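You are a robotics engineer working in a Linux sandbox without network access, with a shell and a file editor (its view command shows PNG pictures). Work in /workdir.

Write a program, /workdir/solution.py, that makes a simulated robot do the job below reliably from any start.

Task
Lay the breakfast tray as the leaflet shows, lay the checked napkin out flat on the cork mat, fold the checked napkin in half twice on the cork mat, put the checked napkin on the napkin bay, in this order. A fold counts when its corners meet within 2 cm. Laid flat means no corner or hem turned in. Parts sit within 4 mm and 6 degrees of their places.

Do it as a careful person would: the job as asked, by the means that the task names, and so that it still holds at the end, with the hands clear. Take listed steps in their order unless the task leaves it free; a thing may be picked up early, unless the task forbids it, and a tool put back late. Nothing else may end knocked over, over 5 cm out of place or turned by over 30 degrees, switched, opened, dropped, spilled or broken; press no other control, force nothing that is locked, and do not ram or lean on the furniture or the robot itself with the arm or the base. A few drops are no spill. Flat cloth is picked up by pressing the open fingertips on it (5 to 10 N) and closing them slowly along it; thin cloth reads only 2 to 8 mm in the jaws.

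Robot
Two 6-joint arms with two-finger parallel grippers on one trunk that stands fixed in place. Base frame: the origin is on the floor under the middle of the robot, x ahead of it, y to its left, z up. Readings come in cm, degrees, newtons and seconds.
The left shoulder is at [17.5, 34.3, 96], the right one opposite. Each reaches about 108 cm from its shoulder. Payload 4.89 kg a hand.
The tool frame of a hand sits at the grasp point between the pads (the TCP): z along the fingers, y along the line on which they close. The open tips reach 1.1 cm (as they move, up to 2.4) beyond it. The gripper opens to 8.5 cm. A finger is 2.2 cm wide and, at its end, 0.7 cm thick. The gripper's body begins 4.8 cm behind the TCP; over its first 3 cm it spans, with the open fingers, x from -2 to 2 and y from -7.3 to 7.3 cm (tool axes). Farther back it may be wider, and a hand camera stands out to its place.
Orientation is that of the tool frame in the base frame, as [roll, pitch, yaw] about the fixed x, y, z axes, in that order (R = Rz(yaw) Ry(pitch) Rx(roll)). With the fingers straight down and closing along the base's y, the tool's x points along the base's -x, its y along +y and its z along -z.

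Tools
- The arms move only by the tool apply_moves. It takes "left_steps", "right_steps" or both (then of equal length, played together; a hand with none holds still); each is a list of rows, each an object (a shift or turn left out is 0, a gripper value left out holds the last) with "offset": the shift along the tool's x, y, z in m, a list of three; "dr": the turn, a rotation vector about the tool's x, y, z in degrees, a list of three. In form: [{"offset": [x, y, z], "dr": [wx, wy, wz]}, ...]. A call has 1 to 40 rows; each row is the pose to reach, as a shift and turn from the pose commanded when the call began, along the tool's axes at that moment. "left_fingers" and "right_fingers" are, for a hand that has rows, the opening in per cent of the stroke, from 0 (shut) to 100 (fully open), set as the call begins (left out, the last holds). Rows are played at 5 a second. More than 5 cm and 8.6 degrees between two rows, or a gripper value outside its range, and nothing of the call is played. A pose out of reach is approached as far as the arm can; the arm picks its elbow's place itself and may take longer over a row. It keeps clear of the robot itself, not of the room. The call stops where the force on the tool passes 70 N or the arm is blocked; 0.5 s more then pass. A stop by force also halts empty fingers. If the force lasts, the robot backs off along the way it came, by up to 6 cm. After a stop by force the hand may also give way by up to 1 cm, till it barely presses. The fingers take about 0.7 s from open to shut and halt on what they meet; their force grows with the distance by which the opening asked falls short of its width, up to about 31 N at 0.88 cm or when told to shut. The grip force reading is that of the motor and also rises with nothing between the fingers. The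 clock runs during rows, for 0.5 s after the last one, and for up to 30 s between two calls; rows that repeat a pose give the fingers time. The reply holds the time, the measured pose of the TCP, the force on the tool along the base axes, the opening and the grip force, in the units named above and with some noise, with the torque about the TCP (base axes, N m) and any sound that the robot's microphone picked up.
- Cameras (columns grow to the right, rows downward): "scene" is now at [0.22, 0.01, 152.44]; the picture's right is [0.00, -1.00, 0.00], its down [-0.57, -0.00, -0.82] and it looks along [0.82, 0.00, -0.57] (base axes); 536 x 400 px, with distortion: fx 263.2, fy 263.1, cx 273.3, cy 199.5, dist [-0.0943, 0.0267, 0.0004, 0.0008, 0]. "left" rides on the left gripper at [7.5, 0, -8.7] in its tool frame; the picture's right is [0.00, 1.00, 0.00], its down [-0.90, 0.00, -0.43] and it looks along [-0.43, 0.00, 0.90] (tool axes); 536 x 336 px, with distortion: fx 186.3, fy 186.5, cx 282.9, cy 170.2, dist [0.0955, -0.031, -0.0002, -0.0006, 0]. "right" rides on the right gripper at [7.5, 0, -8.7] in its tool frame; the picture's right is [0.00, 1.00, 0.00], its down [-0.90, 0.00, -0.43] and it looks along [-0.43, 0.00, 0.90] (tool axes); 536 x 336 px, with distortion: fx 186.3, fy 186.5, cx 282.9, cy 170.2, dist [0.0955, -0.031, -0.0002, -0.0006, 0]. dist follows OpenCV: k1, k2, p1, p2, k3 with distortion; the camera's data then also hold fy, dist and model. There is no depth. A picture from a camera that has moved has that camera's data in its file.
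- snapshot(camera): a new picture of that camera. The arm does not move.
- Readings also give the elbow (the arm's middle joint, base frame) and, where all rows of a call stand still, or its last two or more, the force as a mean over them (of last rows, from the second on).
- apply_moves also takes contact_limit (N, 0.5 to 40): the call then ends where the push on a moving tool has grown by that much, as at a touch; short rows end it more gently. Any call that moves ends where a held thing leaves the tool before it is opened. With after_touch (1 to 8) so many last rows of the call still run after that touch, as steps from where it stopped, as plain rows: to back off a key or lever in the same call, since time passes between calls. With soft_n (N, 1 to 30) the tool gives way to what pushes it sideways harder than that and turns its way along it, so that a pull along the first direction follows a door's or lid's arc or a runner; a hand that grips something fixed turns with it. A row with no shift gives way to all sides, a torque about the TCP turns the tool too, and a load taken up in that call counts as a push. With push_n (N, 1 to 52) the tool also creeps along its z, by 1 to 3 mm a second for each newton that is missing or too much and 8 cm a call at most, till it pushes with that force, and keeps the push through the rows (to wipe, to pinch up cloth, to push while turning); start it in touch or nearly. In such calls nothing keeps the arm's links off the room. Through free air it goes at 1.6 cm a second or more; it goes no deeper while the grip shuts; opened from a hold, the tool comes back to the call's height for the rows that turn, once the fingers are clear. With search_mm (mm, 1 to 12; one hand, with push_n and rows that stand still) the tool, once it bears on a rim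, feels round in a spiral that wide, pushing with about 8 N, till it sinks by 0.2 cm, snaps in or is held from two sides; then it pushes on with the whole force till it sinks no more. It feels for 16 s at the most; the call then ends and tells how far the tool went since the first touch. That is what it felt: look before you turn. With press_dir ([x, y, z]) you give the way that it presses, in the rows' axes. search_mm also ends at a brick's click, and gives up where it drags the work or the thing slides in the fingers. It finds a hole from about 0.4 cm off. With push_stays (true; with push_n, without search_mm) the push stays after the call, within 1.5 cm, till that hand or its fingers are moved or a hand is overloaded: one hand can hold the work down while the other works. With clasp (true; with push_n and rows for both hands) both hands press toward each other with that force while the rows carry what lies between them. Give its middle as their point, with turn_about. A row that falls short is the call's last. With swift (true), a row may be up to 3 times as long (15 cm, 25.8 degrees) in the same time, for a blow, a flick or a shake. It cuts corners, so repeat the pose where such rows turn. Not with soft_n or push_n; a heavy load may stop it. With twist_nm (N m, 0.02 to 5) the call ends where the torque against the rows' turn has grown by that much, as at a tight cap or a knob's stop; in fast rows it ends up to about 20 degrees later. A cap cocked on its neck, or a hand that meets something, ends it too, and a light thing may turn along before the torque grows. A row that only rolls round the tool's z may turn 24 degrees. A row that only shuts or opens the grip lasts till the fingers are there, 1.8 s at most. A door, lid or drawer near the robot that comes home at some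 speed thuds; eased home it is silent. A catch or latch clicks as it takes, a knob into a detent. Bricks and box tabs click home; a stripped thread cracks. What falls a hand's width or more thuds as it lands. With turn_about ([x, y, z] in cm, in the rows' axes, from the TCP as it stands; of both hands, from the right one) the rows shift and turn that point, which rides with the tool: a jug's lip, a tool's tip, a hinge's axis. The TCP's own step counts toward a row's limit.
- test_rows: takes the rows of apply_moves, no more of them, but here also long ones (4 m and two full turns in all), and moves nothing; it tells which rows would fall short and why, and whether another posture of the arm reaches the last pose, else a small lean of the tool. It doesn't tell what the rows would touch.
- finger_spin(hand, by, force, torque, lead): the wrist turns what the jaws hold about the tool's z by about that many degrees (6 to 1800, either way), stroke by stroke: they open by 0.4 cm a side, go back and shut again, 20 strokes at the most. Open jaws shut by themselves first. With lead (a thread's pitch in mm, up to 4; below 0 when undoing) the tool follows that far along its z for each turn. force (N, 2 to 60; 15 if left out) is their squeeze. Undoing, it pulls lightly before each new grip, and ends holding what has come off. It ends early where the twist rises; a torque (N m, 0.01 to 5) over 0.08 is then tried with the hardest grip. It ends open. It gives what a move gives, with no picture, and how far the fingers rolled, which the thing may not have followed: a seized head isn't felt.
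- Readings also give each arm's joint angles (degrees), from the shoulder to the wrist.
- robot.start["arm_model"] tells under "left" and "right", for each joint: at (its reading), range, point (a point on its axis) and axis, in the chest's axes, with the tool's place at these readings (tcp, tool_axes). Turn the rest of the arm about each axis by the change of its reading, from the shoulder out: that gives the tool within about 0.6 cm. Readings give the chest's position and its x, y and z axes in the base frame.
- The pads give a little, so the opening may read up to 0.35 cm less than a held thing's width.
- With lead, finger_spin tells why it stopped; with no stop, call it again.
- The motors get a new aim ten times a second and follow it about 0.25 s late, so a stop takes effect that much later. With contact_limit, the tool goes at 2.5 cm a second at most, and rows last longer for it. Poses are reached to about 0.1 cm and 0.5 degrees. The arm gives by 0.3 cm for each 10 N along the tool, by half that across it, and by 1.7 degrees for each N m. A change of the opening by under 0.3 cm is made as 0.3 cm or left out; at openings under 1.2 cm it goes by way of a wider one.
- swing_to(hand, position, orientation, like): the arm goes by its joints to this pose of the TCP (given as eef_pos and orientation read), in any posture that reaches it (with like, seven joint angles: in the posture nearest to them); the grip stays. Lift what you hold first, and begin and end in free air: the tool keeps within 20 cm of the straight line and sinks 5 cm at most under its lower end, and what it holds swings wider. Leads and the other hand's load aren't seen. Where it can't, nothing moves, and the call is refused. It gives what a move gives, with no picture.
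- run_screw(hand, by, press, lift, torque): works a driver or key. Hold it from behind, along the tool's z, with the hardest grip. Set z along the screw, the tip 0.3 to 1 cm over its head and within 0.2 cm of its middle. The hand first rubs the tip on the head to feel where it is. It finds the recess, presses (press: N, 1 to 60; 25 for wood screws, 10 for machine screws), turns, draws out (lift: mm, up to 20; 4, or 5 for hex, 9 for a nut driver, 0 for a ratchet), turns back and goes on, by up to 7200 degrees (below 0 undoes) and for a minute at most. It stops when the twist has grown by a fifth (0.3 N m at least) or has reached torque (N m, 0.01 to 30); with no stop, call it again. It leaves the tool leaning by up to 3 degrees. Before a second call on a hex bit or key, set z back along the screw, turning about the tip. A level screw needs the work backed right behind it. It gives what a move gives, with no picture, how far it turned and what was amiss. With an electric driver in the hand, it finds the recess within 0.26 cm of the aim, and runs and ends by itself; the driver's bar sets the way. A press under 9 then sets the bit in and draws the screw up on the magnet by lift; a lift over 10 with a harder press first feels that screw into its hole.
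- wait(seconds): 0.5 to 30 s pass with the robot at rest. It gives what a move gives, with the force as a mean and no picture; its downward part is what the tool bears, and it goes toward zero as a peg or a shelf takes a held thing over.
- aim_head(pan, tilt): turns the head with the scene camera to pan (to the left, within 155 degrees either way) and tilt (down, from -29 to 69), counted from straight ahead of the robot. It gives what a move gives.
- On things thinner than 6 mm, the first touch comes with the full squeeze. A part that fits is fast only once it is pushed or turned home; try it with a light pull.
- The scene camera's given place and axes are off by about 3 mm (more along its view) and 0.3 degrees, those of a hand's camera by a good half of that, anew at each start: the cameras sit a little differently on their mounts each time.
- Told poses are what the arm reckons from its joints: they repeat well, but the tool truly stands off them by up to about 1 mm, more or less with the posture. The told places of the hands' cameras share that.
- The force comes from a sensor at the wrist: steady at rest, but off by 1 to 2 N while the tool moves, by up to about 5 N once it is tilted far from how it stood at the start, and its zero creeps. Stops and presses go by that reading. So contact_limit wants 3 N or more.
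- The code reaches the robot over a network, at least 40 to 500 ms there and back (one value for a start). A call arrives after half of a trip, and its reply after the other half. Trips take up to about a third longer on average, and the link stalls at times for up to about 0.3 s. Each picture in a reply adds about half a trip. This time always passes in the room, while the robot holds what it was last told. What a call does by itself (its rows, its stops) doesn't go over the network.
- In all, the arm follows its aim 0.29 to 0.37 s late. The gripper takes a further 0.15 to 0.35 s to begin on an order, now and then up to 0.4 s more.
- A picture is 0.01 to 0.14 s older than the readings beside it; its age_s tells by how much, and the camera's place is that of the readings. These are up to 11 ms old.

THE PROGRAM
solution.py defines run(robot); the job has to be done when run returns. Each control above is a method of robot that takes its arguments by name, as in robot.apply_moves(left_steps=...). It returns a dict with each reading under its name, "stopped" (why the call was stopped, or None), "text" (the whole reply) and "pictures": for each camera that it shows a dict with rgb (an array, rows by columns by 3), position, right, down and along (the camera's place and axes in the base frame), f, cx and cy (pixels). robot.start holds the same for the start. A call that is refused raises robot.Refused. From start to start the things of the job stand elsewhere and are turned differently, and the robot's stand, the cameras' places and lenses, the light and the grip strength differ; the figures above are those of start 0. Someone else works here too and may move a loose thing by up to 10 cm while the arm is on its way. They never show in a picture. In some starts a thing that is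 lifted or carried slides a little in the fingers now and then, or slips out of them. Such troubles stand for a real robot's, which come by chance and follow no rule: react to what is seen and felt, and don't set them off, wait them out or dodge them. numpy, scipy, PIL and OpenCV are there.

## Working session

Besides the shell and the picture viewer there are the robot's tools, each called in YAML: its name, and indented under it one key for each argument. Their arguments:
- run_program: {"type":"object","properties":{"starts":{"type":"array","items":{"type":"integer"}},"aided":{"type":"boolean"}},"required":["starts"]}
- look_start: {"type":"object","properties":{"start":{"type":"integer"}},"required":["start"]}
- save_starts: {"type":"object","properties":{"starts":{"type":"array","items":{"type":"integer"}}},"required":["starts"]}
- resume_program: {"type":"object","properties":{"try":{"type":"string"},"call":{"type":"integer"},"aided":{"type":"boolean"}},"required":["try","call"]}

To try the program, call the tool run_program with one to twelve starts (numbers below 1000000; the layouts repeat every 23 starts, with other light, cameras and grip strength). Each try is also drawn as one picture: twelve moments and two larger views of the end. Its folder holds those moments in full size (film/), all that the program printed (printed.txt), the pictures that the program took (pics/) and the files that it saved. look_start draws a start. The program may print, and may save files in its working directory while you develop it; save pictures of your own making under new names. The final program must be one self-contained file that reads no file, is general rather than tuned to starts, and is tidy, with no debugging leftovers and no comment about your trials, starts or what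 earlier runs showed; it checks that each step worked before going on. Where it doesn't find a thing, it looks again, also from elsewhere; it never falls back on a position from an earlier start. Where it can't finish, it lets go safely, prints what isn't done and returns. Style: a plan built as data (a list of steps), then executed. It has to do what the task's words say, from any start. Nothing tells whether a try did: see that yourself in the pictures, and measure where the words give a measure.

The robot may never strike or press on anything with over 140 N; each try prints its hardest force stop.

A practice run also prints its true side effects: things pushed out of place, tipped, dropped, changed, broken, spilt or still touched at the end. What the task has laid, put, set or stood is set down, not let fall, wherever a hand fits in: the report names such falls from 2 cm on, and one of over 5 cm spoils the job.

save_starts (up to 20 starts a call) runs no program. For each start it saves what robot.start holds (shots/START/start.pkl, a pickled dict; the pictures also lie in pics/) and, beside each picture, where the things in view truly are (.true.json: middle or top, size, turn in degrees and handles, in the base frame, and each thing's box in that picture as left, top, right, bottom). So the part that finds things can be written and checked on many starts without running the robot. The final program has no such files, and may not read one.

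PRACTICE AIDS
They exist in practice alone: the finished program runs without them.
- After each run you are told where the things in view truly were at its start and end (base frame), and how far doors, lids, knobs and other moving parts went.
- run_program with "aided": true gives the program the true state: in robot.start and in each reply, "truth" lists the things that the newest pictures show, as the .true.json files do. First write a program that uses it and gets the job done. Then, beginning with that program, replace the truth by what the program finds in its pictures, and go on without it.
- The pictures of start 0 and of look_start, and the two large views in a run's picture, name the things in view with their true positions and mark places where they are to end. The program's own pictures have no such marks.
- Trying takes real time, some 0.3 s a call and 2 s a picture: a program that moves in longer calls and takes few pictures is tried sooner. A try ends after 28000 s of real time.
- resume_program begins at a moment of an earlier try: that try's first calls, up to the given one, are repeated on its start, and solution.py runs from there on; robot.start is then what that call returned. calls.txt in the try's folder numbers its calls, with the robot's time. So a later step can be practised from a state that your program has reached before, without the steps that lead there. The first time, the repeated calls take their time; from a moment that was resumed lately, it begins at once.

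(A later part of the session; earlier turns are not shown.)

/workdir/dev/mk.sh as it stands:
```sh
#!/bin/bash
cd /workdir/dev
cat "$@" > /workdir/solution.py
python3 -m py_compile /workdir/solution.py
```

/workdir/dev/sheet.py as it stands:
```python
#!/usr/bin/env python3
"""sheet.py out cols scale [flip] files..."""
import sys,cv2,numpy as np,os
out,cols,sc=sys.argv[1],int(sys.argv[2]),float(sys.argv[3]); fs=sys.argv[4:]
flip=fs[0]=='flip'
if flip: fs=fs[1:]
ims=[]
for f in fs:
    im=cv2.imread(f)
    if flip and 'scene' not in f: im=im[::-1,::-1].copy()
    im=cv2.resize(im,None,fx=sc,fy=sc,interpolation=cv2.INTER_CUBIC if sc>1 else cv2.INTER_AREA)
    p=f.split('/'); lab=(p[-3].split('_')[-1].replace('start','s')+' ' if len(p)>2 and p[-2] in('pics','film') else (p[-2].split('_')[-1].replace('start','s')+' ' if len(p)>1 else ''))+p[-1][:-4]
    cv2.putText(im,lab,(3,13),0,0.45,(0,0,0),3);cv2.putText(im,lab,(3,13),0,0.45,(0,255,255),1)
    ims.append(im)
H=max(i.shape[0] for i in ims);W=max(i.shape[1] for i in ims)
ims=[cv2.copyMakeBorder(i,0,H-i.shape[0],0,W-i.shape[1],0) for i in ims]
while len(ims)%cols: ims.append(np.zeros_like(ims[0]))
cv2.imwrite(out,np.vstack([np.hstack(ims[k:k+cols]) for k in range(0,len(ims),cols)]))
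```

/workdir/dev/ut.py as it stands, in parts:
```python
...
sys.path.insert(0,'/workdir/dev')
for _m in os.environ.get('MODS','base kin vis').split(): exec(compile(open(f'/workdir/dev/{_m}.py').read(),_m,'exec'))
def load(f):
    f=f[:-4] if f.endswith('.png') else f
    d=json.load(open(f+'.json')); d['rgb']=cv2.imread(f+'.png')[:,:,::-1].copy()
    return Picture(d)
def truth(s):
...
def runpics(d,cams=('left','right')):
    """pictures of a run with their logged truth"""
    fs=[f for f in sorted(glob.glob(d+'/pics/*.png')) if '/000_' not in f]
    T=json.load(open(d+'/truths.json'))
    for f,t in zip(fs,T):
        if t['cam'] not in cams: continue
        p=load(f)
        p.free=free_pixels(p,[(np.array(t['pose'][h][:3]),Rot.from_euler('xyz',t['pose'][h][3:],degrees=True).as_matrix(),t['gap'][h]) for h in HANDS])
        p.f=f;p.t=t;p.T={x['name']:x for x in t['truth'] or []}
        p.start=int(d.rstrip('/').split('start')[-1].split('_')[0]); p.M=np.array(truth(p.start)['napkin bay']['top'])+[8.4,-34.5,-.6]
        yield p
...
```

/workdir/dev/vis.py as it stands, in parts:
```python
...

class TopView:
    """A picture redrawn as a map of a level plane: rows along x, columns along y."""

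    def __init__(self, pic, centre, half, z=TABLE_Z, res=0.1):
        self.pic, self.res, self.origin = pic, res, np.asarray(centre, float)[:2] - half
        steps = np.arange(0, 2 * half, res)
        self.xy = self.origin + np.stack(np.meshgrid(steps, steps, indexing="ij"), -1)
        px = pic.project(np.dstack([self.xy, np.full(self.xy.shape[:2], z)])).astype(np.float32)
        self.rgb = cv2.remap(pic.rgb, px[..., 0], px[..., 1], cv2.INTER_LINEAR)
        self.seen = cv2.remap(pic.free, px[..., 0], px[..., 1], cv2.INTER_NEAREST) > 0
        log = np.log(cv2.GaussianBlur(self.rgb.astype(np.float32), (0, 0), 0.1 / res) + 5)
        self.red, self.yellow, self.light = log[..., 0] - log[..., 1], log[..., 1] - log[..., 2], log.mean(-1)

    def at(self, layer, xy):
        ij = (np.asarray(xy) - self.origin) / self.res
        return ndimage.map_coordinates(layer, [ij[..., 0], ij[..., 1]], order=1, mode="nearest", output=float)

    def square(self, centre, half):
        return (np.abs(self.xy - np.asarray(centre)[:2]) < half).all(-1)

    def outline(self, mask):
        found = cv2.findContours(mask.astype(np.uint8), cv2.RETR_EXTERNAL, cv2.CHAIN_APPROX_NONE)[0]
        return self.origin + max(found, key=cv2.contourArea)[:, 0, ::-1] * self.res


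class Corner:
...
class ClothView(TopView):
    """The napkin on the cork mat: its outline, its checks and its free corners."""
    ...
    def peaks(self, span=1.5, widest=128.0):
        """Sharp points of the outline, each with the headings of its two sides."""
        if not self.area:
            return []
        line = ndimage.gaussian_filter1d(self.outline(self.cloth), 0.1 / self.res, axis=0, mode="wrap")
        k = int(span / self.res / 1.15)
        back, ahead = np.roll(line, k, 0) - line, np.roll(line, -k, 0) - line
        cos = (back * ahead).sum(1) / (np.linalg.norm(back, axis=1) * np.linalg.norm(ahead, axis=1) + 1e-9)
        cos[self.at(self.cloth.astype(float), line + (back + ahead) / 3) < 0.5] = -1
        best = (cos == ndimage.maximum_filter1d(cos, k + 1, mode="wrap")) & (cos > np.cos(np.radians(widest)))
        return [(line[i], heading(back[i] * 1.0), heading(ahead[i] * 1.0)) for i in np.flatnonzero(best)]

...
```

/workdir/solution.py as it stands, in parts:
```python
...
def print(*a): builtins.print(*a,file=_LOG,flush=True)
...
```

View /workdir/tmp/a.png

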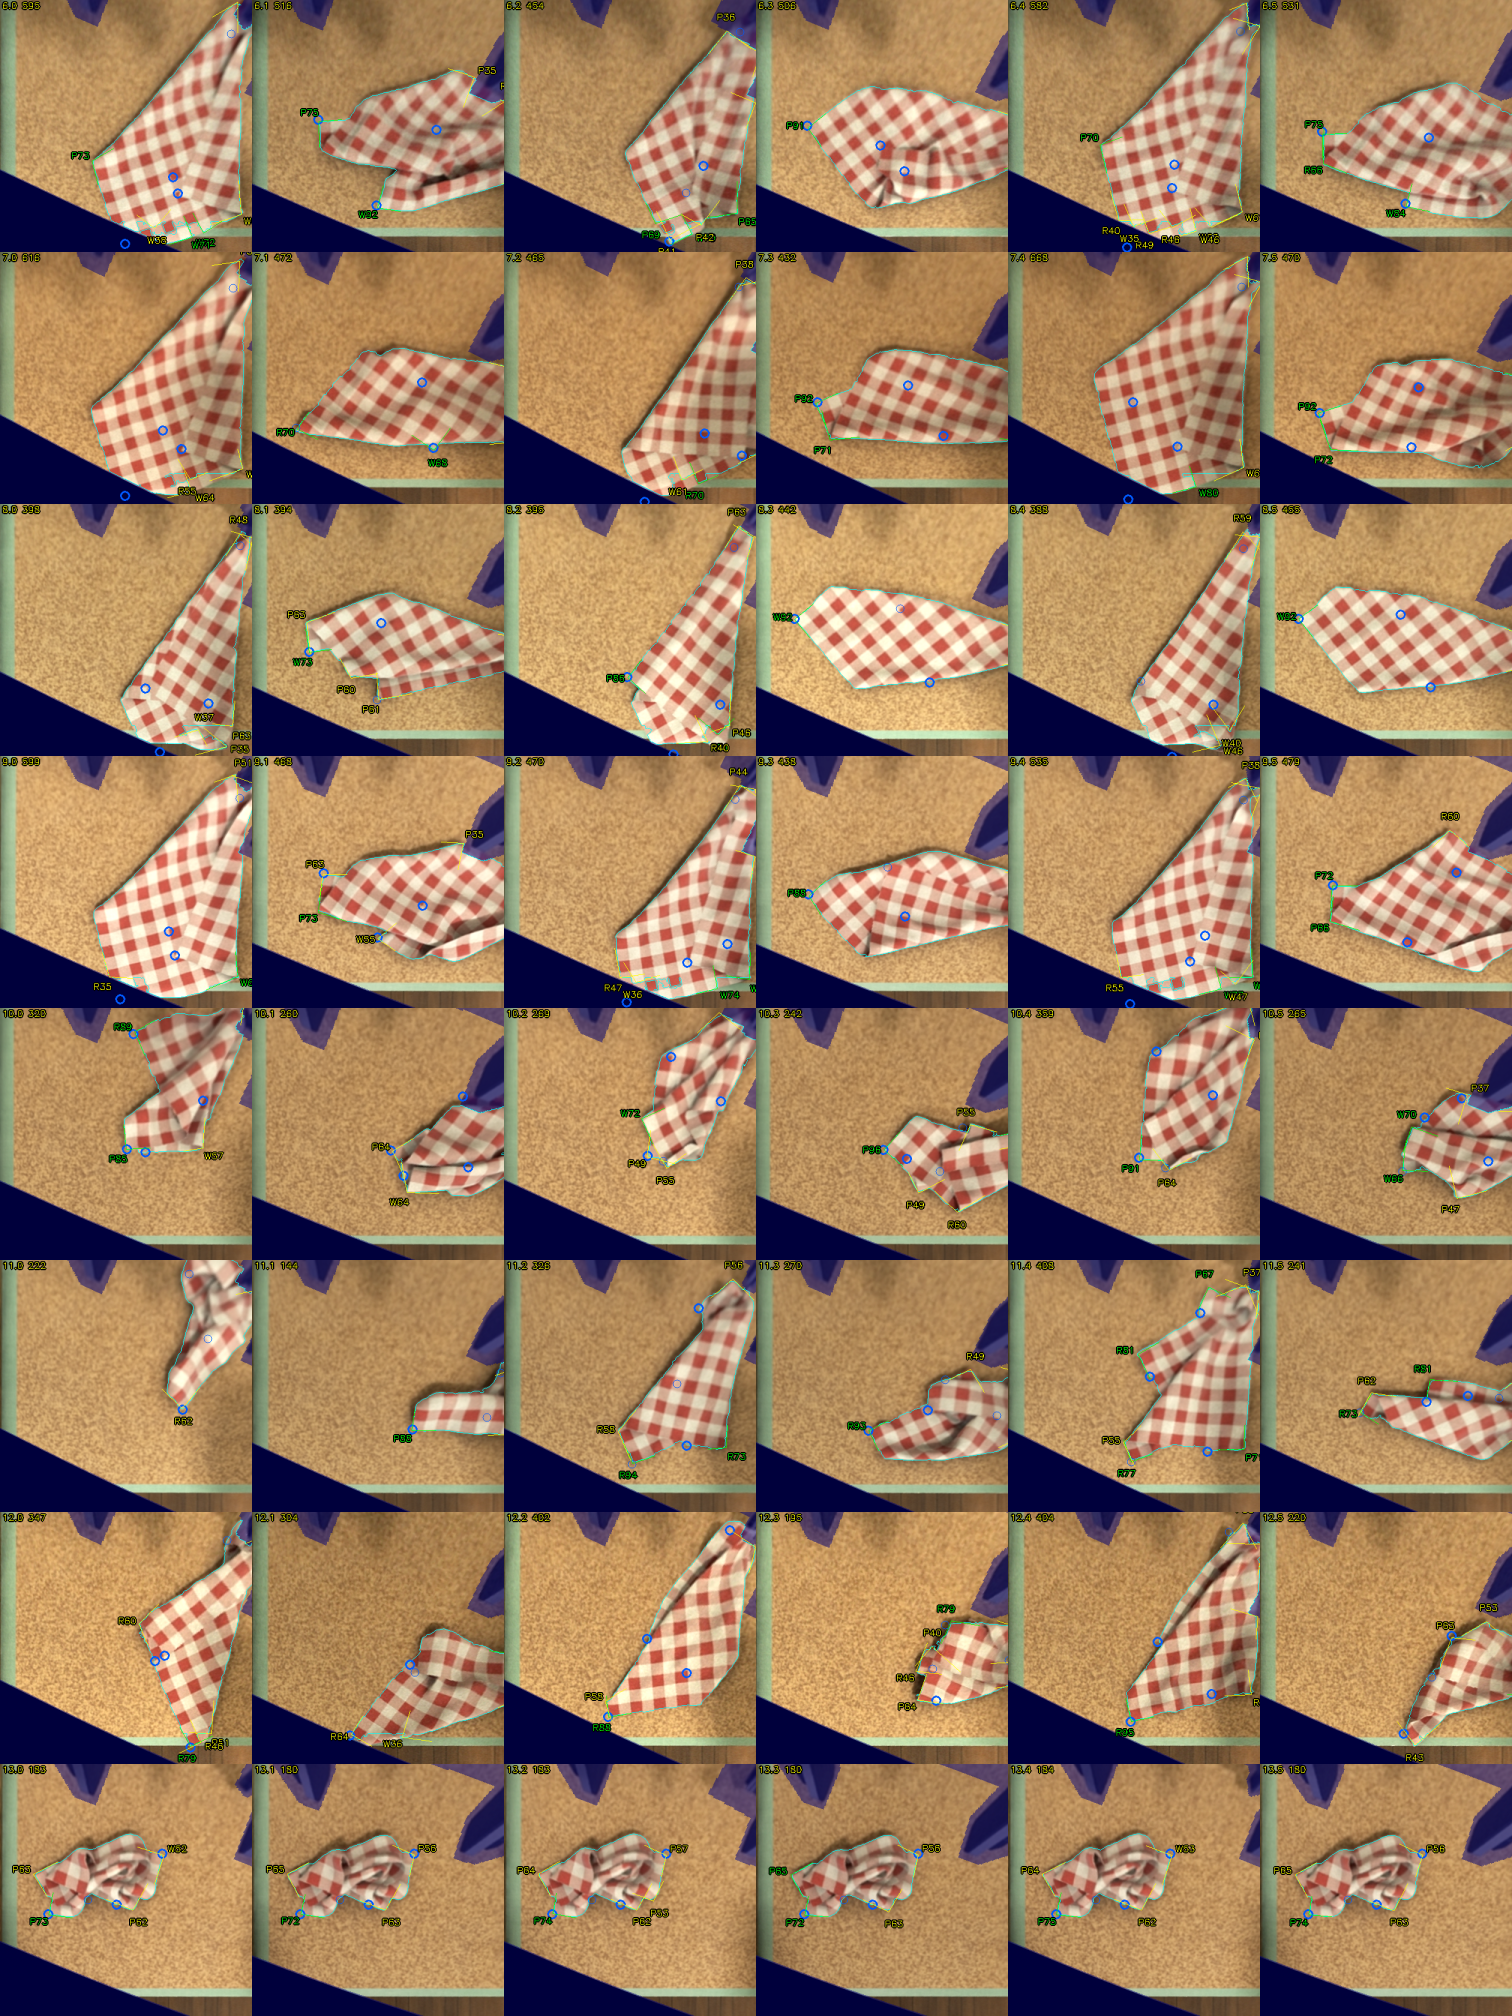

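```bash
cd /workdir; dev/sheet.py tmp/a.png 3 0.9 flip $(for s in 13 9 8; do ls runs/008_start$s/pics/*right.png | tail -n +2; done)
```

```text
(no output)
```

View /workdir/tmp/a.png

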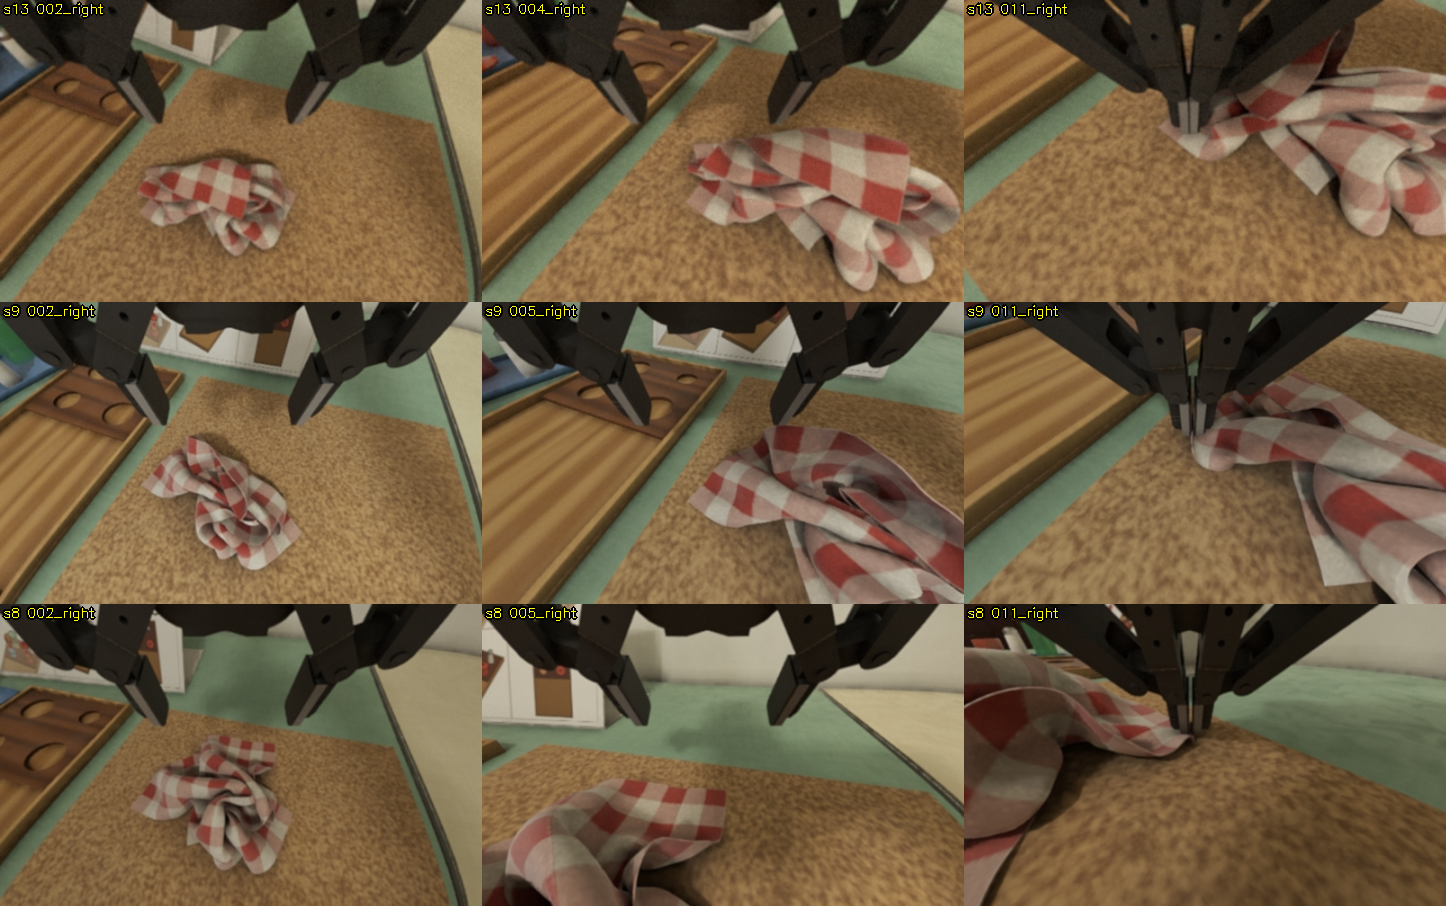

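```bash
cd /workdir/dev; cat > base.py <<'EOF'
import numpy as np
import cv2
from scipy import ndimage, optimize
from scipy.spatial.transform import Rotation as Rot

# Lengths are in cm, angles in degrees, places in the base frame.
HANDS = ("left", "right")
SIDE = {"left": 1.0, "right": -1.0}
UP = np.array([0.0, 0.0, 1.0])
ARM_BASE, ARM_OFFSET, WRIST_LINK, HAND_LINK, ARM_REACH = np.array([6.0, 42.0, 96.0]), 13.4, 10.0, 24.2, 80.3
STROKE, CAMERA = 8.5, np.array([7.5, 0.0, -8.7])
FINGERS_DOWN = np.diag([-1.0, 1.0, -1.0])


class Trouble(Exception):
    """A step did not work."""


# ---------------------------------------------------------------- geometry

def unit(deg):
    return np.stack([np.cos(np.radians(deg)), np.sin(np.radians(deg))], -1)


def heading(v):
    return float(np.degrees(np.arctan2(v[1], v[0])))


def wrap(angle, about=0.0, period=360.0):
    return (angle - about + period / 2) % period - period / 2 + about


def length(v):
    return np.linalg.norm(v, axis=-1)


def ramp(v, lo, hi):
    return np.clip((v - lo) / (hi - lo), 0, 1)


def pose(place, yaw=0.0, lean=(0.0, 0.0)):
    """A pose is [x, y, z, yaw, lean x, lean y]: fingers down, turned by yaw, then tipped toward lean."""
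    return np.r_[place, yaw, lean].astype(float)


def axes(q):
    return (Rot.from_rotvec([q[5], -q[4], 0], degrees=True) * Rot.from_euler("z", q[3], degrees=True)).as_matrix() @ FINGERS_DOWN


def moved(q, by):
    return q + np.r_[by, np.zeros(6 - len(by))]


def radial(hand, p):
    """Heading from an arm's base to a point."""
    return heading([p[0] - ARM_BASE[0], p[1] - SIDE[hand] * ARM_BASE[1]])


def reaches(hand, q, limit=ARM_REACH):
    z = axes(q)[:, 2]
    wrist = q[:3] - HAND_LINK * z - ARM_BASE * [1, SIDE[hand], 1]
    pan = heading(wrist) + SIDE[hand] * np.degrees(np.arcsin(min(1.0, ARM_OFFSET / length(wrist[:2]))))
    across = np.r_[unit(pan + 90), 0]
    link = np.cross(z, across)
    wrist = wrist - WRIST_LINK * link / length(link)
    return length(wrist - across * (wrist @ across)) < limit and abs(q[3] - pan) < 165


def leaning(hand, place, yaw, level_tips=False, most=70):
    """The most upright pose that the arm reaches there, or None; level_tips keeps both tips at one height."""
    way = radial(hand, place)
    if level_tips:
        way = wrap(yaw, way, 180)
    poses = (pose(place, yaw, tilt * unit(way)) for tilt in np.arange(0, most + 1, 2.0))
    return next((q for q in poses if reaches(hand, q)), None)


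def tip_reach(gap):
    """How far the fingertips stand out beyond the TCP."""
    return 2.4 - 1.3 * (gap / STROKE) ** 2.5


# ---------------------------------------------------------------- cameras

class Picture:
    def __init__(self, data, hands=()):
        self.rgb = np.ascontiguousarray(data["rgb"], np.uint8)
        self.pos = np.array(data["position"], float)
        u, _, vt = np.linalg.svd(np.array([data["right"], data["down"], data["along"]], float))
        self.R = u @ vt
        self.K = np.array([[data["f"], 0, data["cx"]], [0, data.get("fy", data["f"]), data["cy"]], [0, 0, 1.0]])
        self.dist = np.array(data.get("dist", np.zeros(5)), float)
        self.free = np.zeros(self.rgb.shape[:2], np.uint8)
        self.free[2:-2, 2:-2] = 1
        for q, gap in hands:
            self.blank_hand(q[:3], axes(q), gap)

    def project(self, points):
        c = (np.asarray(points, float) - self.pos) @ self.R.T
        x, y = (c[..., k] / np.maximum(c[..., 2], 1e-3) for k in (0, 1))
        r2 = x * x + y * y
        k1, k2, p1, p2, k3 = self.dist
        gain = 1 + r2 * (k1 + r2 * (k2 + r2 * k3))
        u = x * gain + 2 * p1 * x * y + p2 * (r2 + 2 * x * x)
        v = y * gain + p1 * (r2 + 2 * y * y) + 2 * p2 * x * y
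        pixels = np.stack([u * self.K[0, 0] + self.K[0, 2], v * self.K[1, 1] + self.K[1, 2]], -1)
        pixels[r2 > 3.0] = -1e3
        return pixels

    def blank_hand(self, p, r, gap):
        """Marks the pixels that a gripper covers."""
        def block(*levels):
            return np.array([[s * x, y, z] for x, y0, y1, z in levels for s in (-1, 1) for y in (y0, y1)])
        g, tip = gap / 2, tip_reach(gap) + 0.2
        finger = [block((1.3, g - 0.2, g + 1.0, tip), (1.4, g - 0.2, g + 2.0, tip - 4.0)),
                  block((2.1, g + 0.2, g + 3.2, tip - 3.6), (2.1, 0.6, 5.0 + 0.6 * g, -6.5), (2.1, 0.6, 5.5, -9.0))]
        blocks = finger + [f * [1, -1, 1] for f in finger] + [block((3.6, -4.5, 4.5, -5.2), (4.0, -4.5, 4.5, -9.0))]
        if length(self.pos - p - r @ CAMERA) > 1.5:
            blocks.append(block((7.5, -5, 5, -7.0), (7.5, -5, 5, -30.0)) + [2.5, 0, 0])
        mix = np.linspace(0, 1, 7)[:, None, None, None]
        for b in blocks:
            pixels = self.project(p + (b[:, None] * mix + b[None] * (1 - mix)).reshape(-1, 3) @ r.T)
            pixels = pixels[pixels[:, 0] > -999]
            if len(pixels) > 2:
                cv2.fillConvexPoly(self.free, cv2.convexHull(pixels.astype(np.int32)), 0)


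# ---------------------------------------------------------------- motion

class Body:
    """The robot, moved by poses in the base frame."""

    def __init__(self, robot):
        self.robot, self.last = robot, dict(robot.start)
        self.yaw = {hand: 0.0 for hand in HANDS}

    def call(self, control, **args):
        try:
            self.last.update(getattr(self.robot, control)(**args))
        except self.robot.Refused as refusal:
            raise Trouble(f"{control} was refused: {refusal}") from None

    def at(self, hand):
        r = Rot.from_euler("xyz", self.last[hand + "_orientation"], degrees=True).as_matrix()
        lean = np.degrees(np.arccos(np.clip(-r[2, 2], -1, 1))) * unit(heading(r[:, 2]))
        turn = axes(pose(np.zeros(3), 0, lean)).T @ r
        self.yaw[hand] = wrap(-heading(turn[:, 0]), self.yaw[hand])
        return pose(self.last[hand + "_eef_pos"], self.yaw[hand], lean)

    def gap(self, hand):
        return self.last[hand + "_finger_gap"]

    def force(self, hand):
        return np.array(self.last[hand + "_ft_force"], float)

    def snap(self, camera):
        self.call("snapshot", camera=camera)
        return Picture(self.last["pictures"][camera], [(self.at(h), self.gap(h)) for h in HANDS])

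    def play(self, rows, gaps=None, **options):
        """Plays up to 40 poses for each hand in rows."""
        for hand, poses in rows.items():
            q0 = self.at(hand)
            r0 = axes(q0)
            options[hand + "_steps"] = [
                {"offset": (r0.T @ (q[:3] - q0[:3]) / 100).tolist(),
                 "dr": Rot.from_matrix(r0.T @ axes(q)).as_rotvec(degrees=True).tolist()} for q in poses]
            if gaps and hand in gaps:
                options[hand + "_fingers"] = float(np.clip(100 * gaps[hand] / STROKE, 0, 100))
            self.yaw[hand] = (q0[3] + poses[-1][3]) / 2
        self.call("apply_moves", **options)
        return self.last["stopped"]

    def go(self, ways, gaps=None, step=4.5, rest=0, **options):
        """Moves hands together through their lists of poses; returns why the move was stopped, or None."""
        ways = {h: np.atleast_2d(w) for h, w in ways.items()}
        rows = {h: [self.at(h)] for h in ways}
        for leg in range(max(len(w) for w in ways.values())):
            ends = {h: (rows[h][-1], w[min(leg, len(w) - 1)]) for h, w in ways.items()}
            n = int(np.ceil(max(max(length(b[:3] - a[:3]) / step, length(b[3:] - a[3:]) / 7.5, 1e-3)
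                                for a, b in ends.values())))
            for h, (a, b) in ends.items():
                rows[h] += [a + (b - a) * k / n for k in range(1, n + 1)]
        rows = {h: r[1:] + r[-1:] * rest for h, r in rows.items()}
        for first in range(0, len(next(iter(rows.values()))), 38):
            part = {h: r[first:first + 38] for h, r in rows.items()}
            if self.play(part, gaps if first == 0 else None, **options):
                return self.last["stopped"]
            if "push_n" not in options and any(length(self.at(h)[:3] - r[-1][:3]) > 0.9 for h, r in part.items()):
                return "the arm fell short"
        return None

    def move(self, ways, gaps=None, **options):
        """Like go, for moves that nothing should stop."""
        stop = self.go(ways, gaps, **options)
        if stop:
            raise Trouble(stop)

    def stay(self, hands, gap=None, rows=2, **options):
        gaps = None if gap is None else {h: gap for h in hands}
        return self.play({h: [self.at(h)] * rows for h in hands}, gaps, **options)

    def raise_to(self, hands, z):
        low = {h: moved(self.at(h), (z - self.at(h)[2]) * UP) for h in hands if self.at(h)[2] < z - 0.5}
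        return self.go({h: within_reach(h, q) for h, q in low.items()}) if low else None


def within_reach(hand, q):
    """The pose, leaned further if the arm needs that."""
    way = unit(radial(hand, q))
    for extra in np.arange(0, 60, 2.0):
        if reaches(hand, q + np.r_[0, 0, 0, 0, extra * way]):
            return q + np.r_[0, 0, 0, 0, extra * way]
    raise Trouble(f"the {hand} arm does not reach {q[:3].round()}")


def view_pose(hand, target, distance, yaw=None, least=-10):
    """A pose from which the hand's camera sees the target clear of the fingers, from as steeply as it can."""
    yaw = 0.7 * radial(hand, target) if yaw is None else yaw
    for tilt in np.arange(least, 50, 2.0):
        q = pose(target, yaw, tilt * unit(yaw))
        q[:3] -= distance * axes(pose(target, yaw, (tilt + 9.5) * unit(yaw)))[:, 2] + axes(q) @ CAMERA
        if reaches(hand, q):
            break
    return q
EOF
python3 - <<'EOF'
s=open('vis.py').read()
i=s.index('class TopView')
s='''

# ---------------------------------------------------------------- seeing the napkin

TABLE_Z, MAT_HALF, NAPKIN, CHECK = 74.0, 21.5, 30.0, 2.5


'''+s[i:]
s=s.replace("heading(back[i] * 1.0), heading(ahead[i] * 1.0)","heading(back[i]), heading(ahead[i])")
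open('vis.py','w').write(s)
s=open('ut.py').read()
s=s.replace("'base kin vis'","'base vis'")
s=s.replace("def load(f):","def load(f,hands=()):").replace("return Picture(d)","return Picture(d,hands)")
a=s.index("        p=load(f)\n"); b=s.index("        p.f=f;")
s=s[:a]+"        p=load(f,[(np.array(t['q'][h]) if 'q' in t else oldq(t['pose'][h]),t['gap'][h]) for h in HANDS])\n"+s[b:]
s+='''
def oldq(v):
    b=Body.__new__(Body); b.yaw={'left':0}; b.last={'left_orientation':v[3:],'left_eef_pos':v[:3]}
    return b.at('left')
'''
open('ut.py','w').write(s)
EOF
cat > ex.py <<'EOF'

import time, json, builtins, traceback
_LOG=open('log.txt','w')
_B=[None]
def log(*a):
    a=[np.round(x,2).tolist() if isinstance(x,(np.ndarray,float,np.floating)) else x for x in a]
    builtins.print(f"[{_B[0].last.get('t')} c{_B[0].n}]" if _B[0] else '',*a,file=_LOG,flush=True)
TRUTHS=[]
_init=Body.__init__
def init_log(self,robot):
    _init(self,robot); _B[0]=self; self.n=0; self.T={t['name']:t for t in robot.start.get('truth') or []}
Body.__init__=init_log
_call=Body.call
def call_log(self,c,**a):
    self.n+=1
    _call(self,c,**a)
    self.T.update({t['name']:t for t in self.last.get('truth') or []})
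    if c!='snapshot' and self.last['stopped']: log('   stop:',self.last['stopped'][:110])
Body.call=call_log
_snap=Body.snap
def snap_log(self,cam):
    p=_snap(self,cam)
    TRUTHS.append(dict(cam=cam,n=self.n,t=self.last.get('t'),truth=self.last.get('truth'),gap={h:self.gap(h) for h in HANDS},q={h:self.at(h).tolist() for h in HANDS}))
    json.dump(TRUTHS,open('truths.json','w'))
    return p
Body.snap=snap_log
_go=Body.go
def go_log(self,ways,*a,**k):
    r=_go(self,ways,*a,**k)
    if r=='the arm fell short': log('   SHORT',{h:(np.atleast_2d(w)[-1].round(1).tolist(),self.at(h).round(1).tolist()) for h,w in ways.items()},[l for l in self.last['text'].split('\n') if ':' not in l[:26]][:2])
    return r
Body.go=go_log
def rep(tag,hs=HANDS):
    b=_B[0]; n=b.T.get('checked napkin')
    s=' | '.join(f"{h[0]} {b.at(h).round(1).tolist()} F{b.last[h+'_ft_force']} g{b.gap(h)}/{b.last[h+'_grip_force']}".replace(', ',',') for h in hs)
    log(f"{tag}: {s}", str(n['own_corners']).replace(' ','')+f" {n['lies_open']}" if n else '')
EOF
cat > cloth.py <<'EOF'


# ---------------------------------------------------------------- handling the napkin

PINCH_GAP, PINCH_INSET, PINCH_PUSH, PINCH_Z = 3.4, 1.3, 7.0, 2.65
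GOOD_CORNER = 0.76


def other(hand):
    return HANDS[1 - HANDS.index(hand)]


class NapkinWork:
    def __init__(self, body, mat):
        self.body, self.mat = body, np.asarray(mat, float)[:2]
        self.place = self.mat + [-4.5, -2.0]

    def on_mat(self, dx, dy, height):
        return np.r_[self.mat + [dx, dy], TABLE_Z + height]

    def park(self, hand):
        return pose(self.on_mat(-27, 36 * SIDE[hand], 24), 0)

    def look(self, hand, target, distance, with_other=None):
        ways = {hand: view_pose(hand, np.r_[target[:2], TABLE_Z], distance)}
        if with_other is not None:
            ways[other(hand)] = with_other
        self.body.move(ways, {hand: STROKE}, rest=1)
        return ClothView(self.body.snap(hand), self.mat)

    def survey(self):
        self.body.raise_to(HANDS, TABLE_Z + 12)
        view = self.look("right", self.place, 40, self.park("left"))
        rep(f"survey {view.area:.0f}", [])
        return view

    def pinch_pose(self, hand, spot, yaw, slack=0):
        """The pose that pinches at a spot, as near to the yaw as the arm allows, or None."""
        options = []
        for turn in np.arange(-slack, slack + 1, 10.0):
            q = leaning(hand, np.r_[spot, TABLE_Z + 8], yaw + turn, level_tips=True, most=32)
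            if q is not None:
                options.append((abs(turn) + 1.5 * length(q[4:]), turn, q))
        return self.tips_at(min(options, key=lambda o: o[:2])[2], spot) if options else None

    @staticmethod
    def tips_at(q, spot, height=0.0):
        """The pose with the lowest edge of the shut fingertips over a spot."""
        r, tilt = axes(q), length(q[4:])
        edge = -1.1 * np.sign(r[2, 0]) * min(1.0, tilt / 12) * r[:, 0]
        return np.r_[np.r_[spot, TABLE_Z + height + PINCH_Z - 2.4] - 2.4 * r[:, 2] - edge, q[3:]]

    def tips(self, hand):
        q = self.body.at(hand)
        return q[:2] - self.tips_at(q, np.zeros(2))[:2]

    def holds(self, hand):
        return 0.04 < self.body.gap(hand) < 1.5

    def pinch(self, poses, gap=PINCH_GAP):
        body = self.body
        body.move({h: [moved(q, 5 * UP), moved(q, 0.4 * UP)] for h, q in poses.items()}, {h: gap for h in poses}, step=3, rest=1)
        body.stay(poses, rows=4, push_n=PINCH_PUSH)
        rep("pushed", list(poses))
        body.stay(poses, 0, rows=5, push_n=PINCH_PUSH)
        body.go({h: moved(body.at(h), 1.5 * UP) for h in poses})
        rep("pinched", list(poses))
        return all(self.holds(h) for h in poses)

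    def let_go(self, hands):
        body = self.body
        body.stay(hands, 3.0, rows=4)
        rep("opened", list(hands))
        body.go({h: within_reach(h, moved(body.at(h), 9 * UP)) for h in hands}, step=3)

    def aim_at(self, grips, clearance=7.0):
        """Hovers over the corners and looks again; grips maps a hand to (corner, yaw, slack)."""
        poses = {h: self.pinch_pose(h, c.tip + PINCH_INSET * c.inward, yaw, slack) for h, (c, yaw, slack) in grips.items()}
        if any(q is None for q in poses.values()):
            return None
        self.body.move({h: within_reach(h, moved(q, clearance * UP)) for h, q in poses.items()}, {h: STROKE for h in poses}, rest=1)
        for h, (c, yaw, slack) in grips.items():
            view = ClothView(self.body.snap(h), self.mat, c.tip, 12.0, 0.07)
            near = [d for d in view.corners() if length(d.tip - c.tip) < 2.0]
            log("aim", h, c.tip, c.score, [(d.tip.round(2).tolist(), round(d.score, 2)) for d in near])
            if near:
                c.tip, c.inward = near[0].tip, near[0].inward if near[0].score > 0.6 else c.inward
            poses[h] = self.tips_at(poses[h], c.tip + PINCH_INSET * c.inward)
        return poses

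    def take(self, grips, clearance=7.0):
        poses = self.aim_at(grips, clearance)
        return poses is not None and self.pinch(poses)

    def corner_grip(self, hand, corner, partner=None):
        """The jaws close along the corner's diagonal, turned so that the hem to the partner stays untwisted."""
        yaw = heading(corner.inward) + 90
        if partner is None:
            return corner, wrap(yaw, radial(hand, corner.tip), 180), 90
        yaw = wrap(wrap(yaw, heading(partner - corner.tip), 180), radial(hand, corner.tip))
        return corner, yaw, 40

    def pull_over_edge(self):
        """The right hand hangs the napkin in front of the table and draws it over the table's edge."""
        body = self.body
        way = [(-14, 4, 30), (-29, 15, 32), (-29, 15, 21), (-14, 3, 14), (10, -15, 5)]
        body.move({"right": within_reach("right", moved(body.at("right"), 12 * UP))})
        body.move({"right": [leaning("right", self.on_mat(*p), 45) for p in way], "left": self.park("left")}, step=4)
        rep("pulled", ["right"])

    def lay_down(self, span=None):
        """Both hands hang the napkin out in front of the table and draw it over the edge onto the mat."""
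        body = self.body
        ends = {h: self.tips(h) for h in HANDS}
        width = length(ends["left"] - ends["right"])
        middle, turn = (ends["left"] + ends["right"]) / 2, heading(ends["left"] - ends["right"])
        yaws = {h: body.at(h)[3] for h in HANDS}

        def pair(centre, height, width, across=90.0, share=1.0):
            return {h: self.held(h, centre + SIDE[h] * width / 2 * unit(across), height,
                                 yaws[h] + share * (-50 * SIDE[h] - yaws[h])) for h in HANDS}

        def along(pairs):
            return {h: [p[h] for p in pairs] for h in HANDS}

        front = np.array([self.mat[0] - 29, self.place[1]])
        width = min(width, span or width)
        body.move(along([pair(middle, 12, width, turn, 0)] + [
            pair(middle + s * (front - middle), 12 + 20 * min(1, 1.5 * s), width - 1, turn + s * (90 - turn), s)
            for s in (0.33, 0.67, 1.0)]))
        rep("hung")
        body.go(pair(front, 32, 40), contact_limit=3.0, step=1.0)
        rep("taut")
        width = length(self.tips("left") - self.tips("right")) - 0.8
        log("width", width)
        far = self.place + [NAPKIN / 2 - 1.5, min(0, 13.5 - width / 2)]
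        body.move(along([pair(front, 32, width), pair(front, 20, width), pair(front + [14, 0], 12, width),
                         pair(far - [6, 0], 3, width), pair(far, 0.5, width)]), step=3.5, rest=1)
        rep("laid")
        return width

    def held(self, hand, spot, height, yaw):
        q = leaning(hand, np.r_[spot, TABLE_Z + height + PINCH_Z], yaw, level_tips=height < 5)
        if q is None:
            q = within_reach(hand, pose(np.r_[spot, TABLE_Z + height + PINCH_Z], yaw))
        return self.tips_at(q, spot, height)

    def neighbours(self, corners):
        """The best two corners that share a hem and that the two hands can take, left one first."""
        pairs = []
        for a in corners:
            for b in corners:
                apart = a.tip - b.tip
                if (a.kind + b.kind) % 2 and 19 < length(apart) < NAPKIN + 2 and apart[1] > 0.5 * length(apart):
                    grips = {"left": self.corner_grip("left", a, b.tip), "right": self.corner_grip("right", b, a.tip)}
                    if all(self.pinch_pose(h, c.tip, yaw, slack) is not None for h, (c, yaw, slack) in grips.items()):
                        pairs.append((a.score + b.score - 0.004 * (a.tip[0] + b.tip[0]), len(pairs), grips))
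        return max(pairs)[2] if pairs else None

    def square(self, view):
        """The four corners if the napkin lies flat, else None."""
        corners = [c for c in view.corners() if c.score > 0.7][:4]
        log("corners", [("WPR"[c.kind], c.tip.round(1).tolist(), round(c.score, 2)) for c in view.corners()[:5]])
        if len(corners) < 4 or view.area < 0.94 * NAPKIN ** 2:
            return None
        corners.sort(key=lambda c: heading(c.tip - view.middle))
        sides = [length(corners[k].tip - corners[k - 1].tip) for k in range(4)]
        log("sides", np.array(sides))
        return corners if min(sides) > NAPKIN - 1.3 else None

    def spread(self):
        body = self.body
        for attempt in range(6):
            view = self.survey()
            square = self.square(view)
            if square:
                return square
            try:
                grips = self.neighbours([c for c in view.corners() if c.score > GOOD_CORNER])
                if grips:
                    if self.take(grips):
                        self.lay_down(NAPKIN - 5)
                else:
                    self.open_heap(view)
            except Trouble as e:
                log("trouble", str(e))
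            busy = [h for h in HANDS if body.gap(h) < 1.5]
            if busy:
                self.let_go(busy)
        return None

    def open_heap(self, view):
        body = self.body
        view = self.look("right", view.middle, 25)
        grips = [self.corner_grip("right", c) for c in view.corners()]
        grips = [g for g in grips if self.pinch_pose("right", g[0].tip, g[1], g[2]) is not None]
        if not self.take({"right": grips[0]}, 9.0):
            return
        self.pull_over_edge()
        keeper = "right"
        for round_ in range(2):
            helper, held = other(keeper), self.tips(keeper)
            view = self.look(helper, self.mat + [-10, 2 * SIDE[helper]], 33)
            corners = view.corners()
            log("area", view.area, [("WPR"[c.kind], c.tip.round(1).tolist(), round(c.score, 2), round(length(c.tip - held))) for c in corners[:5]])
            line = view.outline(view.cloth)
            reach = length(line - held)
            good = [c for c in corners if c.score > GOOD_CORNER and 20 < length(c.tip - held) < 31]
            if round_ and view.area > 0.8 * NAPKIN ** 2:
                return
            if good:
                grip = self.corner_grip(helper, good[0], held if round_ else None)
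                if reach.max() < 34 and not round_:
                    keeper = helper
            elif round_:
                return
            elif reach.max() > 35:
                axis = (view.middle - held) / length(view.middle - held)
                aside = (line - held) @ [axis[1], -axis[0]] - 10 * ((reach < 26) | (line[:, 0] < self.mat[0] - 20))
                tip = line[np.argmax(aside)]
                inward = view.xy[view.cloth & (length(view.xy - tip) < 4)].mean(0) - tip
                grip = self.corner_grip(helper, Corner(tip, np.array([inward, inward]), 1, 0, 0))
            else:
                far = [c for c in corners if length(c.tip - held) > reach.max() - 4]
                grip, keeper = self.corner_grip(helper, far[0]), helper
            log("second", helper, grip[0].tip, "keeper", keeper)
            if not self.take({helper: grip}):
                return
            self.lay_down()
            if round_:
                return
            self.let_go([other(keeper)])
EOF
cat > e5.py <<'EOF'

def run(robot):
    b = Body(robot)
    M=np.array(b.T['napkin bay']['top'])+[8.4,-34.5,-0.6]
    w=NapkinWork(b,M)
    try:
        print(w.spread() is not None)
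    except Exception: print(traceback.format_exc()[-600:])
EOF
./mk.sh base.py vis.py ex.py cloth.py e5.py
```

```text
(no output)
```

run_program:
  starts: [0,2,4,7,13,15]
  aided: true

```text
start 0: the program ran to its end; ended at 316 s after 156 calls; force stops 0; side effects: none; picture: runs/009_start0/film.png
truly, at the start (base frame, cm): juice glass middle [98.5, 51.9, 78.2], turned -1.0 degrees; salt shaker middle [93.3, 45.5, 77.6], turned -1.0 degrees; marmalade pot middle [88.0, 52.3, 76.6], turned -1.0 degrees; egg cup middle [79.9, 51.8, 76.3], turned 94.0 degrees; marmalade pot lid middle [84.5, 45.3, 75.9], turned 177.0 degrees; boiled egg middle [70.9, 47.0, 77.5], turned -1.0 degrees; checked napkin middle [82.2, -10.0, 76.2], its own corners [[75.4, -9.8, 74.1], [85.2, -18.0, 74.3], [80.0, -14.5, 78.3], [72.6, -2.9, 74.1]], 19% lying open; cork mat top [85.0, -7.0, 74.0], turned -90.0 degrees; napkin bay top [76.6, 27.5, 74.6], turned -90.0 degrees
truly, at the end (base frame, cm): juice glass middle [98.5, 51.9, 78.2], turned -1.0 degrees; salt shaker middle [93.3, 45.5, 77.6], turned -1.0 degrees; marmalade pot middle [88.0, 52.3, 76.6], turned -1.0 degrees; egg cup middle [79.9, 51.8, 76.3], turned 94.0 degrees; marmalade pot lid middle [84.5, 45.3, 75.9], turned 177.0 degrees; checked napkin middle [91.1, -12.6, 74.6], its own corners [[95.7, -20.5, 74.2], [89.8, -11.7, 74.1], [98.1, 7.4, 75.4], [74.5, -10.7, 74.1]], 49% lying open; cork mat top [85.0, -7.0, 74.0], turned -90.0 degrees; napkin bay top [76.6, 27.5, 74.6], turned -90.0 degrees; breakfast tray middle [85.0, 27.5, 74.9], turned -90.0 degrees; breakfast leaflet middle [118.5, 25.2, 87.3], turned -91.0 degrees
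False

start 2: the program ran to its end; ended at 281 s after 143 calls; force stops 0; side effects: none; picture: runs/009_start2/film.png
truly, at the start (base frame, cm): juice glass middle [98.3, 52.0, 78.2], turned -5.0 degrees; salt shaker middle [92.7, 46.0, 77.6], turned -5.0 degrees; marmalade pot middle [87.9, 53.2, 76.6], turned -5.0 degrees; egg cup middle [77.7, 54.4, 76.3], turned -5.0 degrees; marmalade pot lid middle [78.9, 47.3, 75.8], turned 166.0 degrees; boiled egg middle [70.4, 49.1, 77.5], turned -5.0 degrees; checked napkin middle [81.3, -11.5, 76.0], its own corners [[75.5, -8.2, 74.1], [80.9, -20.1, 74.2], [77.2, -13.6, 78.2], [76.3, 0.2, 74.1]], 20% lying open; cork mat top [85.0, -7.0, 74.0], turned -90.0 degrees; napkin bay top [76.6, 27.5, 74.6], turned -90.0 degrees; crockery tray middle [84.6, 50.8, 75.0], turned -95.0 degrees; breakfast tray middle [85.0, 27.5, 74.9], turned -90.0 degrees
truly, at the end (base frame, cm): marmalade pot middle [87.9, 53.2, 76.6], turned -5.0 degrees; egg cup middle [77.7, 54.4, 76.3], turned -5.0 degrees; marmalade pot lid middle [78.9, 47.3, 75.8], turned 166.0 degrees; boiled egg middle [70.4, 49.1, 77.5], turned -5.0 degrees; checked napkin middle [89.5, -16.4, 74.3], its own corners [[94.0, 4.9, 75.9], [74.0, -15.9, 74.9], [91.5, -32.7, 76.8], [80.2, -18.8, 75.0]], 55% lying open; cork mat top [85.0, -7.0, 74.0], turned -90.0 degrees; napkin bay top [76.6, 27.5, 74.6], turned -90.0 degrees; breakfast tray middle [85.0, 27.5, 74.9], turned -90.0 degrees; crockery tray middle [84.6, 50.8, 75.0], turned -95.0 degrees
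False

start 4: the program ran to its end; ended at 243 s after 120 calls; force stops 0; side effects: none; picture: runs/009_start4/film.png
truly, at the start (base frame, cm): juice glass middle [98.1, 48.2, 78.2], turned 1.0 degrees; salt shaker middle [93.2, 41.6, 77.6], turned 1.0 degrees; marmalade pot middle [87.6, 48.2, 76.6], turned 1.0 degrees; egg cup middle [77.4, 48.4, 76.3], turned 1.0 degrees; marmalade pot lid middle [82.2, 42.2, 75.8], turned 1.0 degrees; boiled egg middle [70.7, 42.3, 77.5], turned 1.0 degrees; checked napkin middle [82.1, -15.5, 75.8], its own corners [[75.9, -15.2, 74.1], [84.4, -24.1, 74.2], [94.5, -18.2, 74.1], [78.9, -3.4, 74.1]], 26% lying open; cork mat top [85.0, -12.0, 74.0], turned -90.0 degrees; napkin bay top [76.6, 22.5, 74.6], turned -90.0 degrees
truly, at the end (base frame, cm): juice glass middle [98.1, 48.2, 78.2], turned 1.0 degrees; salt shaker middle [93.2, 41.6, 77.6], turned 1.0 degrees; marmalade pot middle [87.6, 48.2, 76.6], turned 1.0 degrees; marmalade pot lid middle [82.2, 42.2, 75.8], turned 1.0 degrees; checked napkin middle [88.1, -14.2, 74.4], its own corners [[94.6, -35.8, 74.9], [82.5, -10.9, 74.2], [91.3, 4.8, 76.0], [72.0, -16.5, 75.3]], 59% lying open; cork mat top [85.0, -12.0, 74.0], turned -90.0 degrees; napkin bay top [76.6, 22.5, 74.6], turned -90.0 degrees; breakfast tray middle [85.0, 22.5, 74.9], turned -90.0 degrees; breakfast leaflet middle [121.8, 23.5, 87.3], turned -93.0 degrees
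False

start 7: the program ran to its end; ended at 283 s after 135 calls; force stops 0; side effects: none; picture: runs/009_start7/film.png
truly, at the start (base frame, cm): juice glass middle [100.3, 40.7, 78.2], turned -10.0 degrees; salt shaker middle [94.3, 35.2, 77.6], turned -10.0 degrees; marmalade pot middle [90.0, 42.7, 76.6], turned -10.0 degrees; egg cup middle [80.0, 44.8, 76.3], turned -10.0 degrees; marmalade pot lid middle [83.6, 37.9, 75.8], turned -10.0 degrees; boiled egg middle [72.3, 40.0, 77.5], turned -10.0 degrees; checked napkin middle [92.3, -18.9, 76.2], its own corners [[86.8, -18.8, 74.1], [96.8, -26.9, 74.4], [91.0, -24.7, 77.2], [86.3, -8.1, 74.1]], 18% lying open; cork mat top [85.0, -17.0, 74.0], turned -90.0 degrees; napkin bay top [76.6, 17.5, 74.6], turned -90.0 degrees
truly, at the end (base frame, cm): checked napkin middle [81.0, -19.4, 74.1], its own corners [[96.1, -5.0, 75.5], [95.6, -34.1, 74.4], [65.3, -35.0, 74.3], [66.3, -4.0, 75.3]], 99% lying open; cork mat top [85.0, -17.0, 74.0], turned -90.0 degrees; napkin bay top [76.6, 17.5, 74.6], turned -90.0 degrees; breakfast tray middle [85.0, 17.5, 74.9], turned -90.0 degrees; breakfast leaflet middle [123.5, 4.5, 87.3], turned -70.0 degrees
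False

start 13: the program ran to its end; ended at 434 s after 198 calls; force stops 0; side effects: none; picture: runs/009_start13/film.png
truly, at the start (base frame, cm): juice glass middle [98.3, 56.1, 78.2], turned 1.0 degrees; salt shaker middle [93.4, 49.5, 77.6], turned 1.0 degrees; marmalade pot middle [87.8, 56.1, 76.6], turned 1.0 degrees; egg cup middle [77.6, 56.3, 76.3], turned 1.0 degrees; marmalade pot lid middle [80.9, 48.6, 75.9], turned -132.0 degrees; boiled egg middle [70.9, 50.2, 77.5], turned 1.0 degrees; checked napkin middle [82.4, 3.3, 76.3], its own corners [[77.6, 3.1, 74.4], [86.3, -5.2, 74.3], [80.0, 0.6, 78.4], [76.8, 12.9, 74.1]], 16% lying open; cork mat top [85.0, -2.0, 74.0], turned -90.0 degrees; napkin bay top [76.6, 32.5, 74.6], turned -90.0 degrees; breakfast tray middle [85.0, 32.5, 74.9], turned -90.0 degrees; crockery tray middle [84.9, 53.4, 75.0], turned -89.0 degrees
truly, at the end (base frame, cm): marmalade pot lid middle [80.9, 48.6, 75.9], turned -132.0 degrees; checked napkin middle [85.2, -4.5, 74.3], its own corners [[86.7, 4.6, 74.3], [93.9, -21.2, 75.2], [68.7, -14.2, 74.5], [78.6, 11.5, 74.1]], 74% lying open; cork mat top [85.0, -2.0, 74.0], turned -90.0 degrees; napkin bay top [76.6, 32.5, 74.6], turned -90.0 degrees
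False

start 15: the program ran to its end; ended at 366 s after 168 calls; force stops 0; side effects: none; picture: runs/009_start15/film.png
truly, at the start (base frame, cm): juice glass middle [103.3, 46.8, 78.2], turned -6.0 degrees; salt shaker middle [97.7, 40.8, 77.6], turned -6.0 degrees; marmalade pot middle [92.9, 48.1, 76.6], turned -6.0 degrees; egg cup middle [86.2, 50.8, 76.3], turned -64.0 degrees; marmalade pot lid middle [86.8, 42.7, 75.8], turned -6.0 degrees; boiled egg middle [75.4, 44.1, 77.5], turned -6.0 degrees; checked napkin middle [84.9, -15.3, 75.9], its own corners [[78.8, -13.3, 74.1], [86.0, -24.9, 74.3], [79.8, -18.8, 78.5], [82.1, -2.4, 74.1]], 19% lying open; cork mat top [90.0, -12.0, 74.0], turned -90.0 degrees; napkin bay top [81.6, 22.5, 74.6], turned -90.0 degrees
truly, at the end (base frame, cm): marmalade pot middle [92.9, 48.1, 76.6], turned -6.0 degrees; egg cup middle [86.2, 50.8, 76.3], turned -64.0 degrees; marmalade pot lid middle [86.8, 42.7, 75.8], turned -6.0 degrees; boiled egg middle [75.4, 44.1, 77.5], turned -6.0 degrees; checked napkin middle [91.3, -10.3, 74.4], its own corners [[72.2, -18.2, 74.1], [85.5, 9.6, 74.1], [95.4, 0.2, 74.1], [99.6, -28.5, 77.1]], 76% lying open; cork mat top [90.0, -12.0, 74.0], turned -90.0 degrees; napkin bay top [81.6, 22.5, 74.6], turned -90.0 degrees; breakfast tray middle [90.0, 22.5, 74.9], turned -90.0 degrees
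False
```

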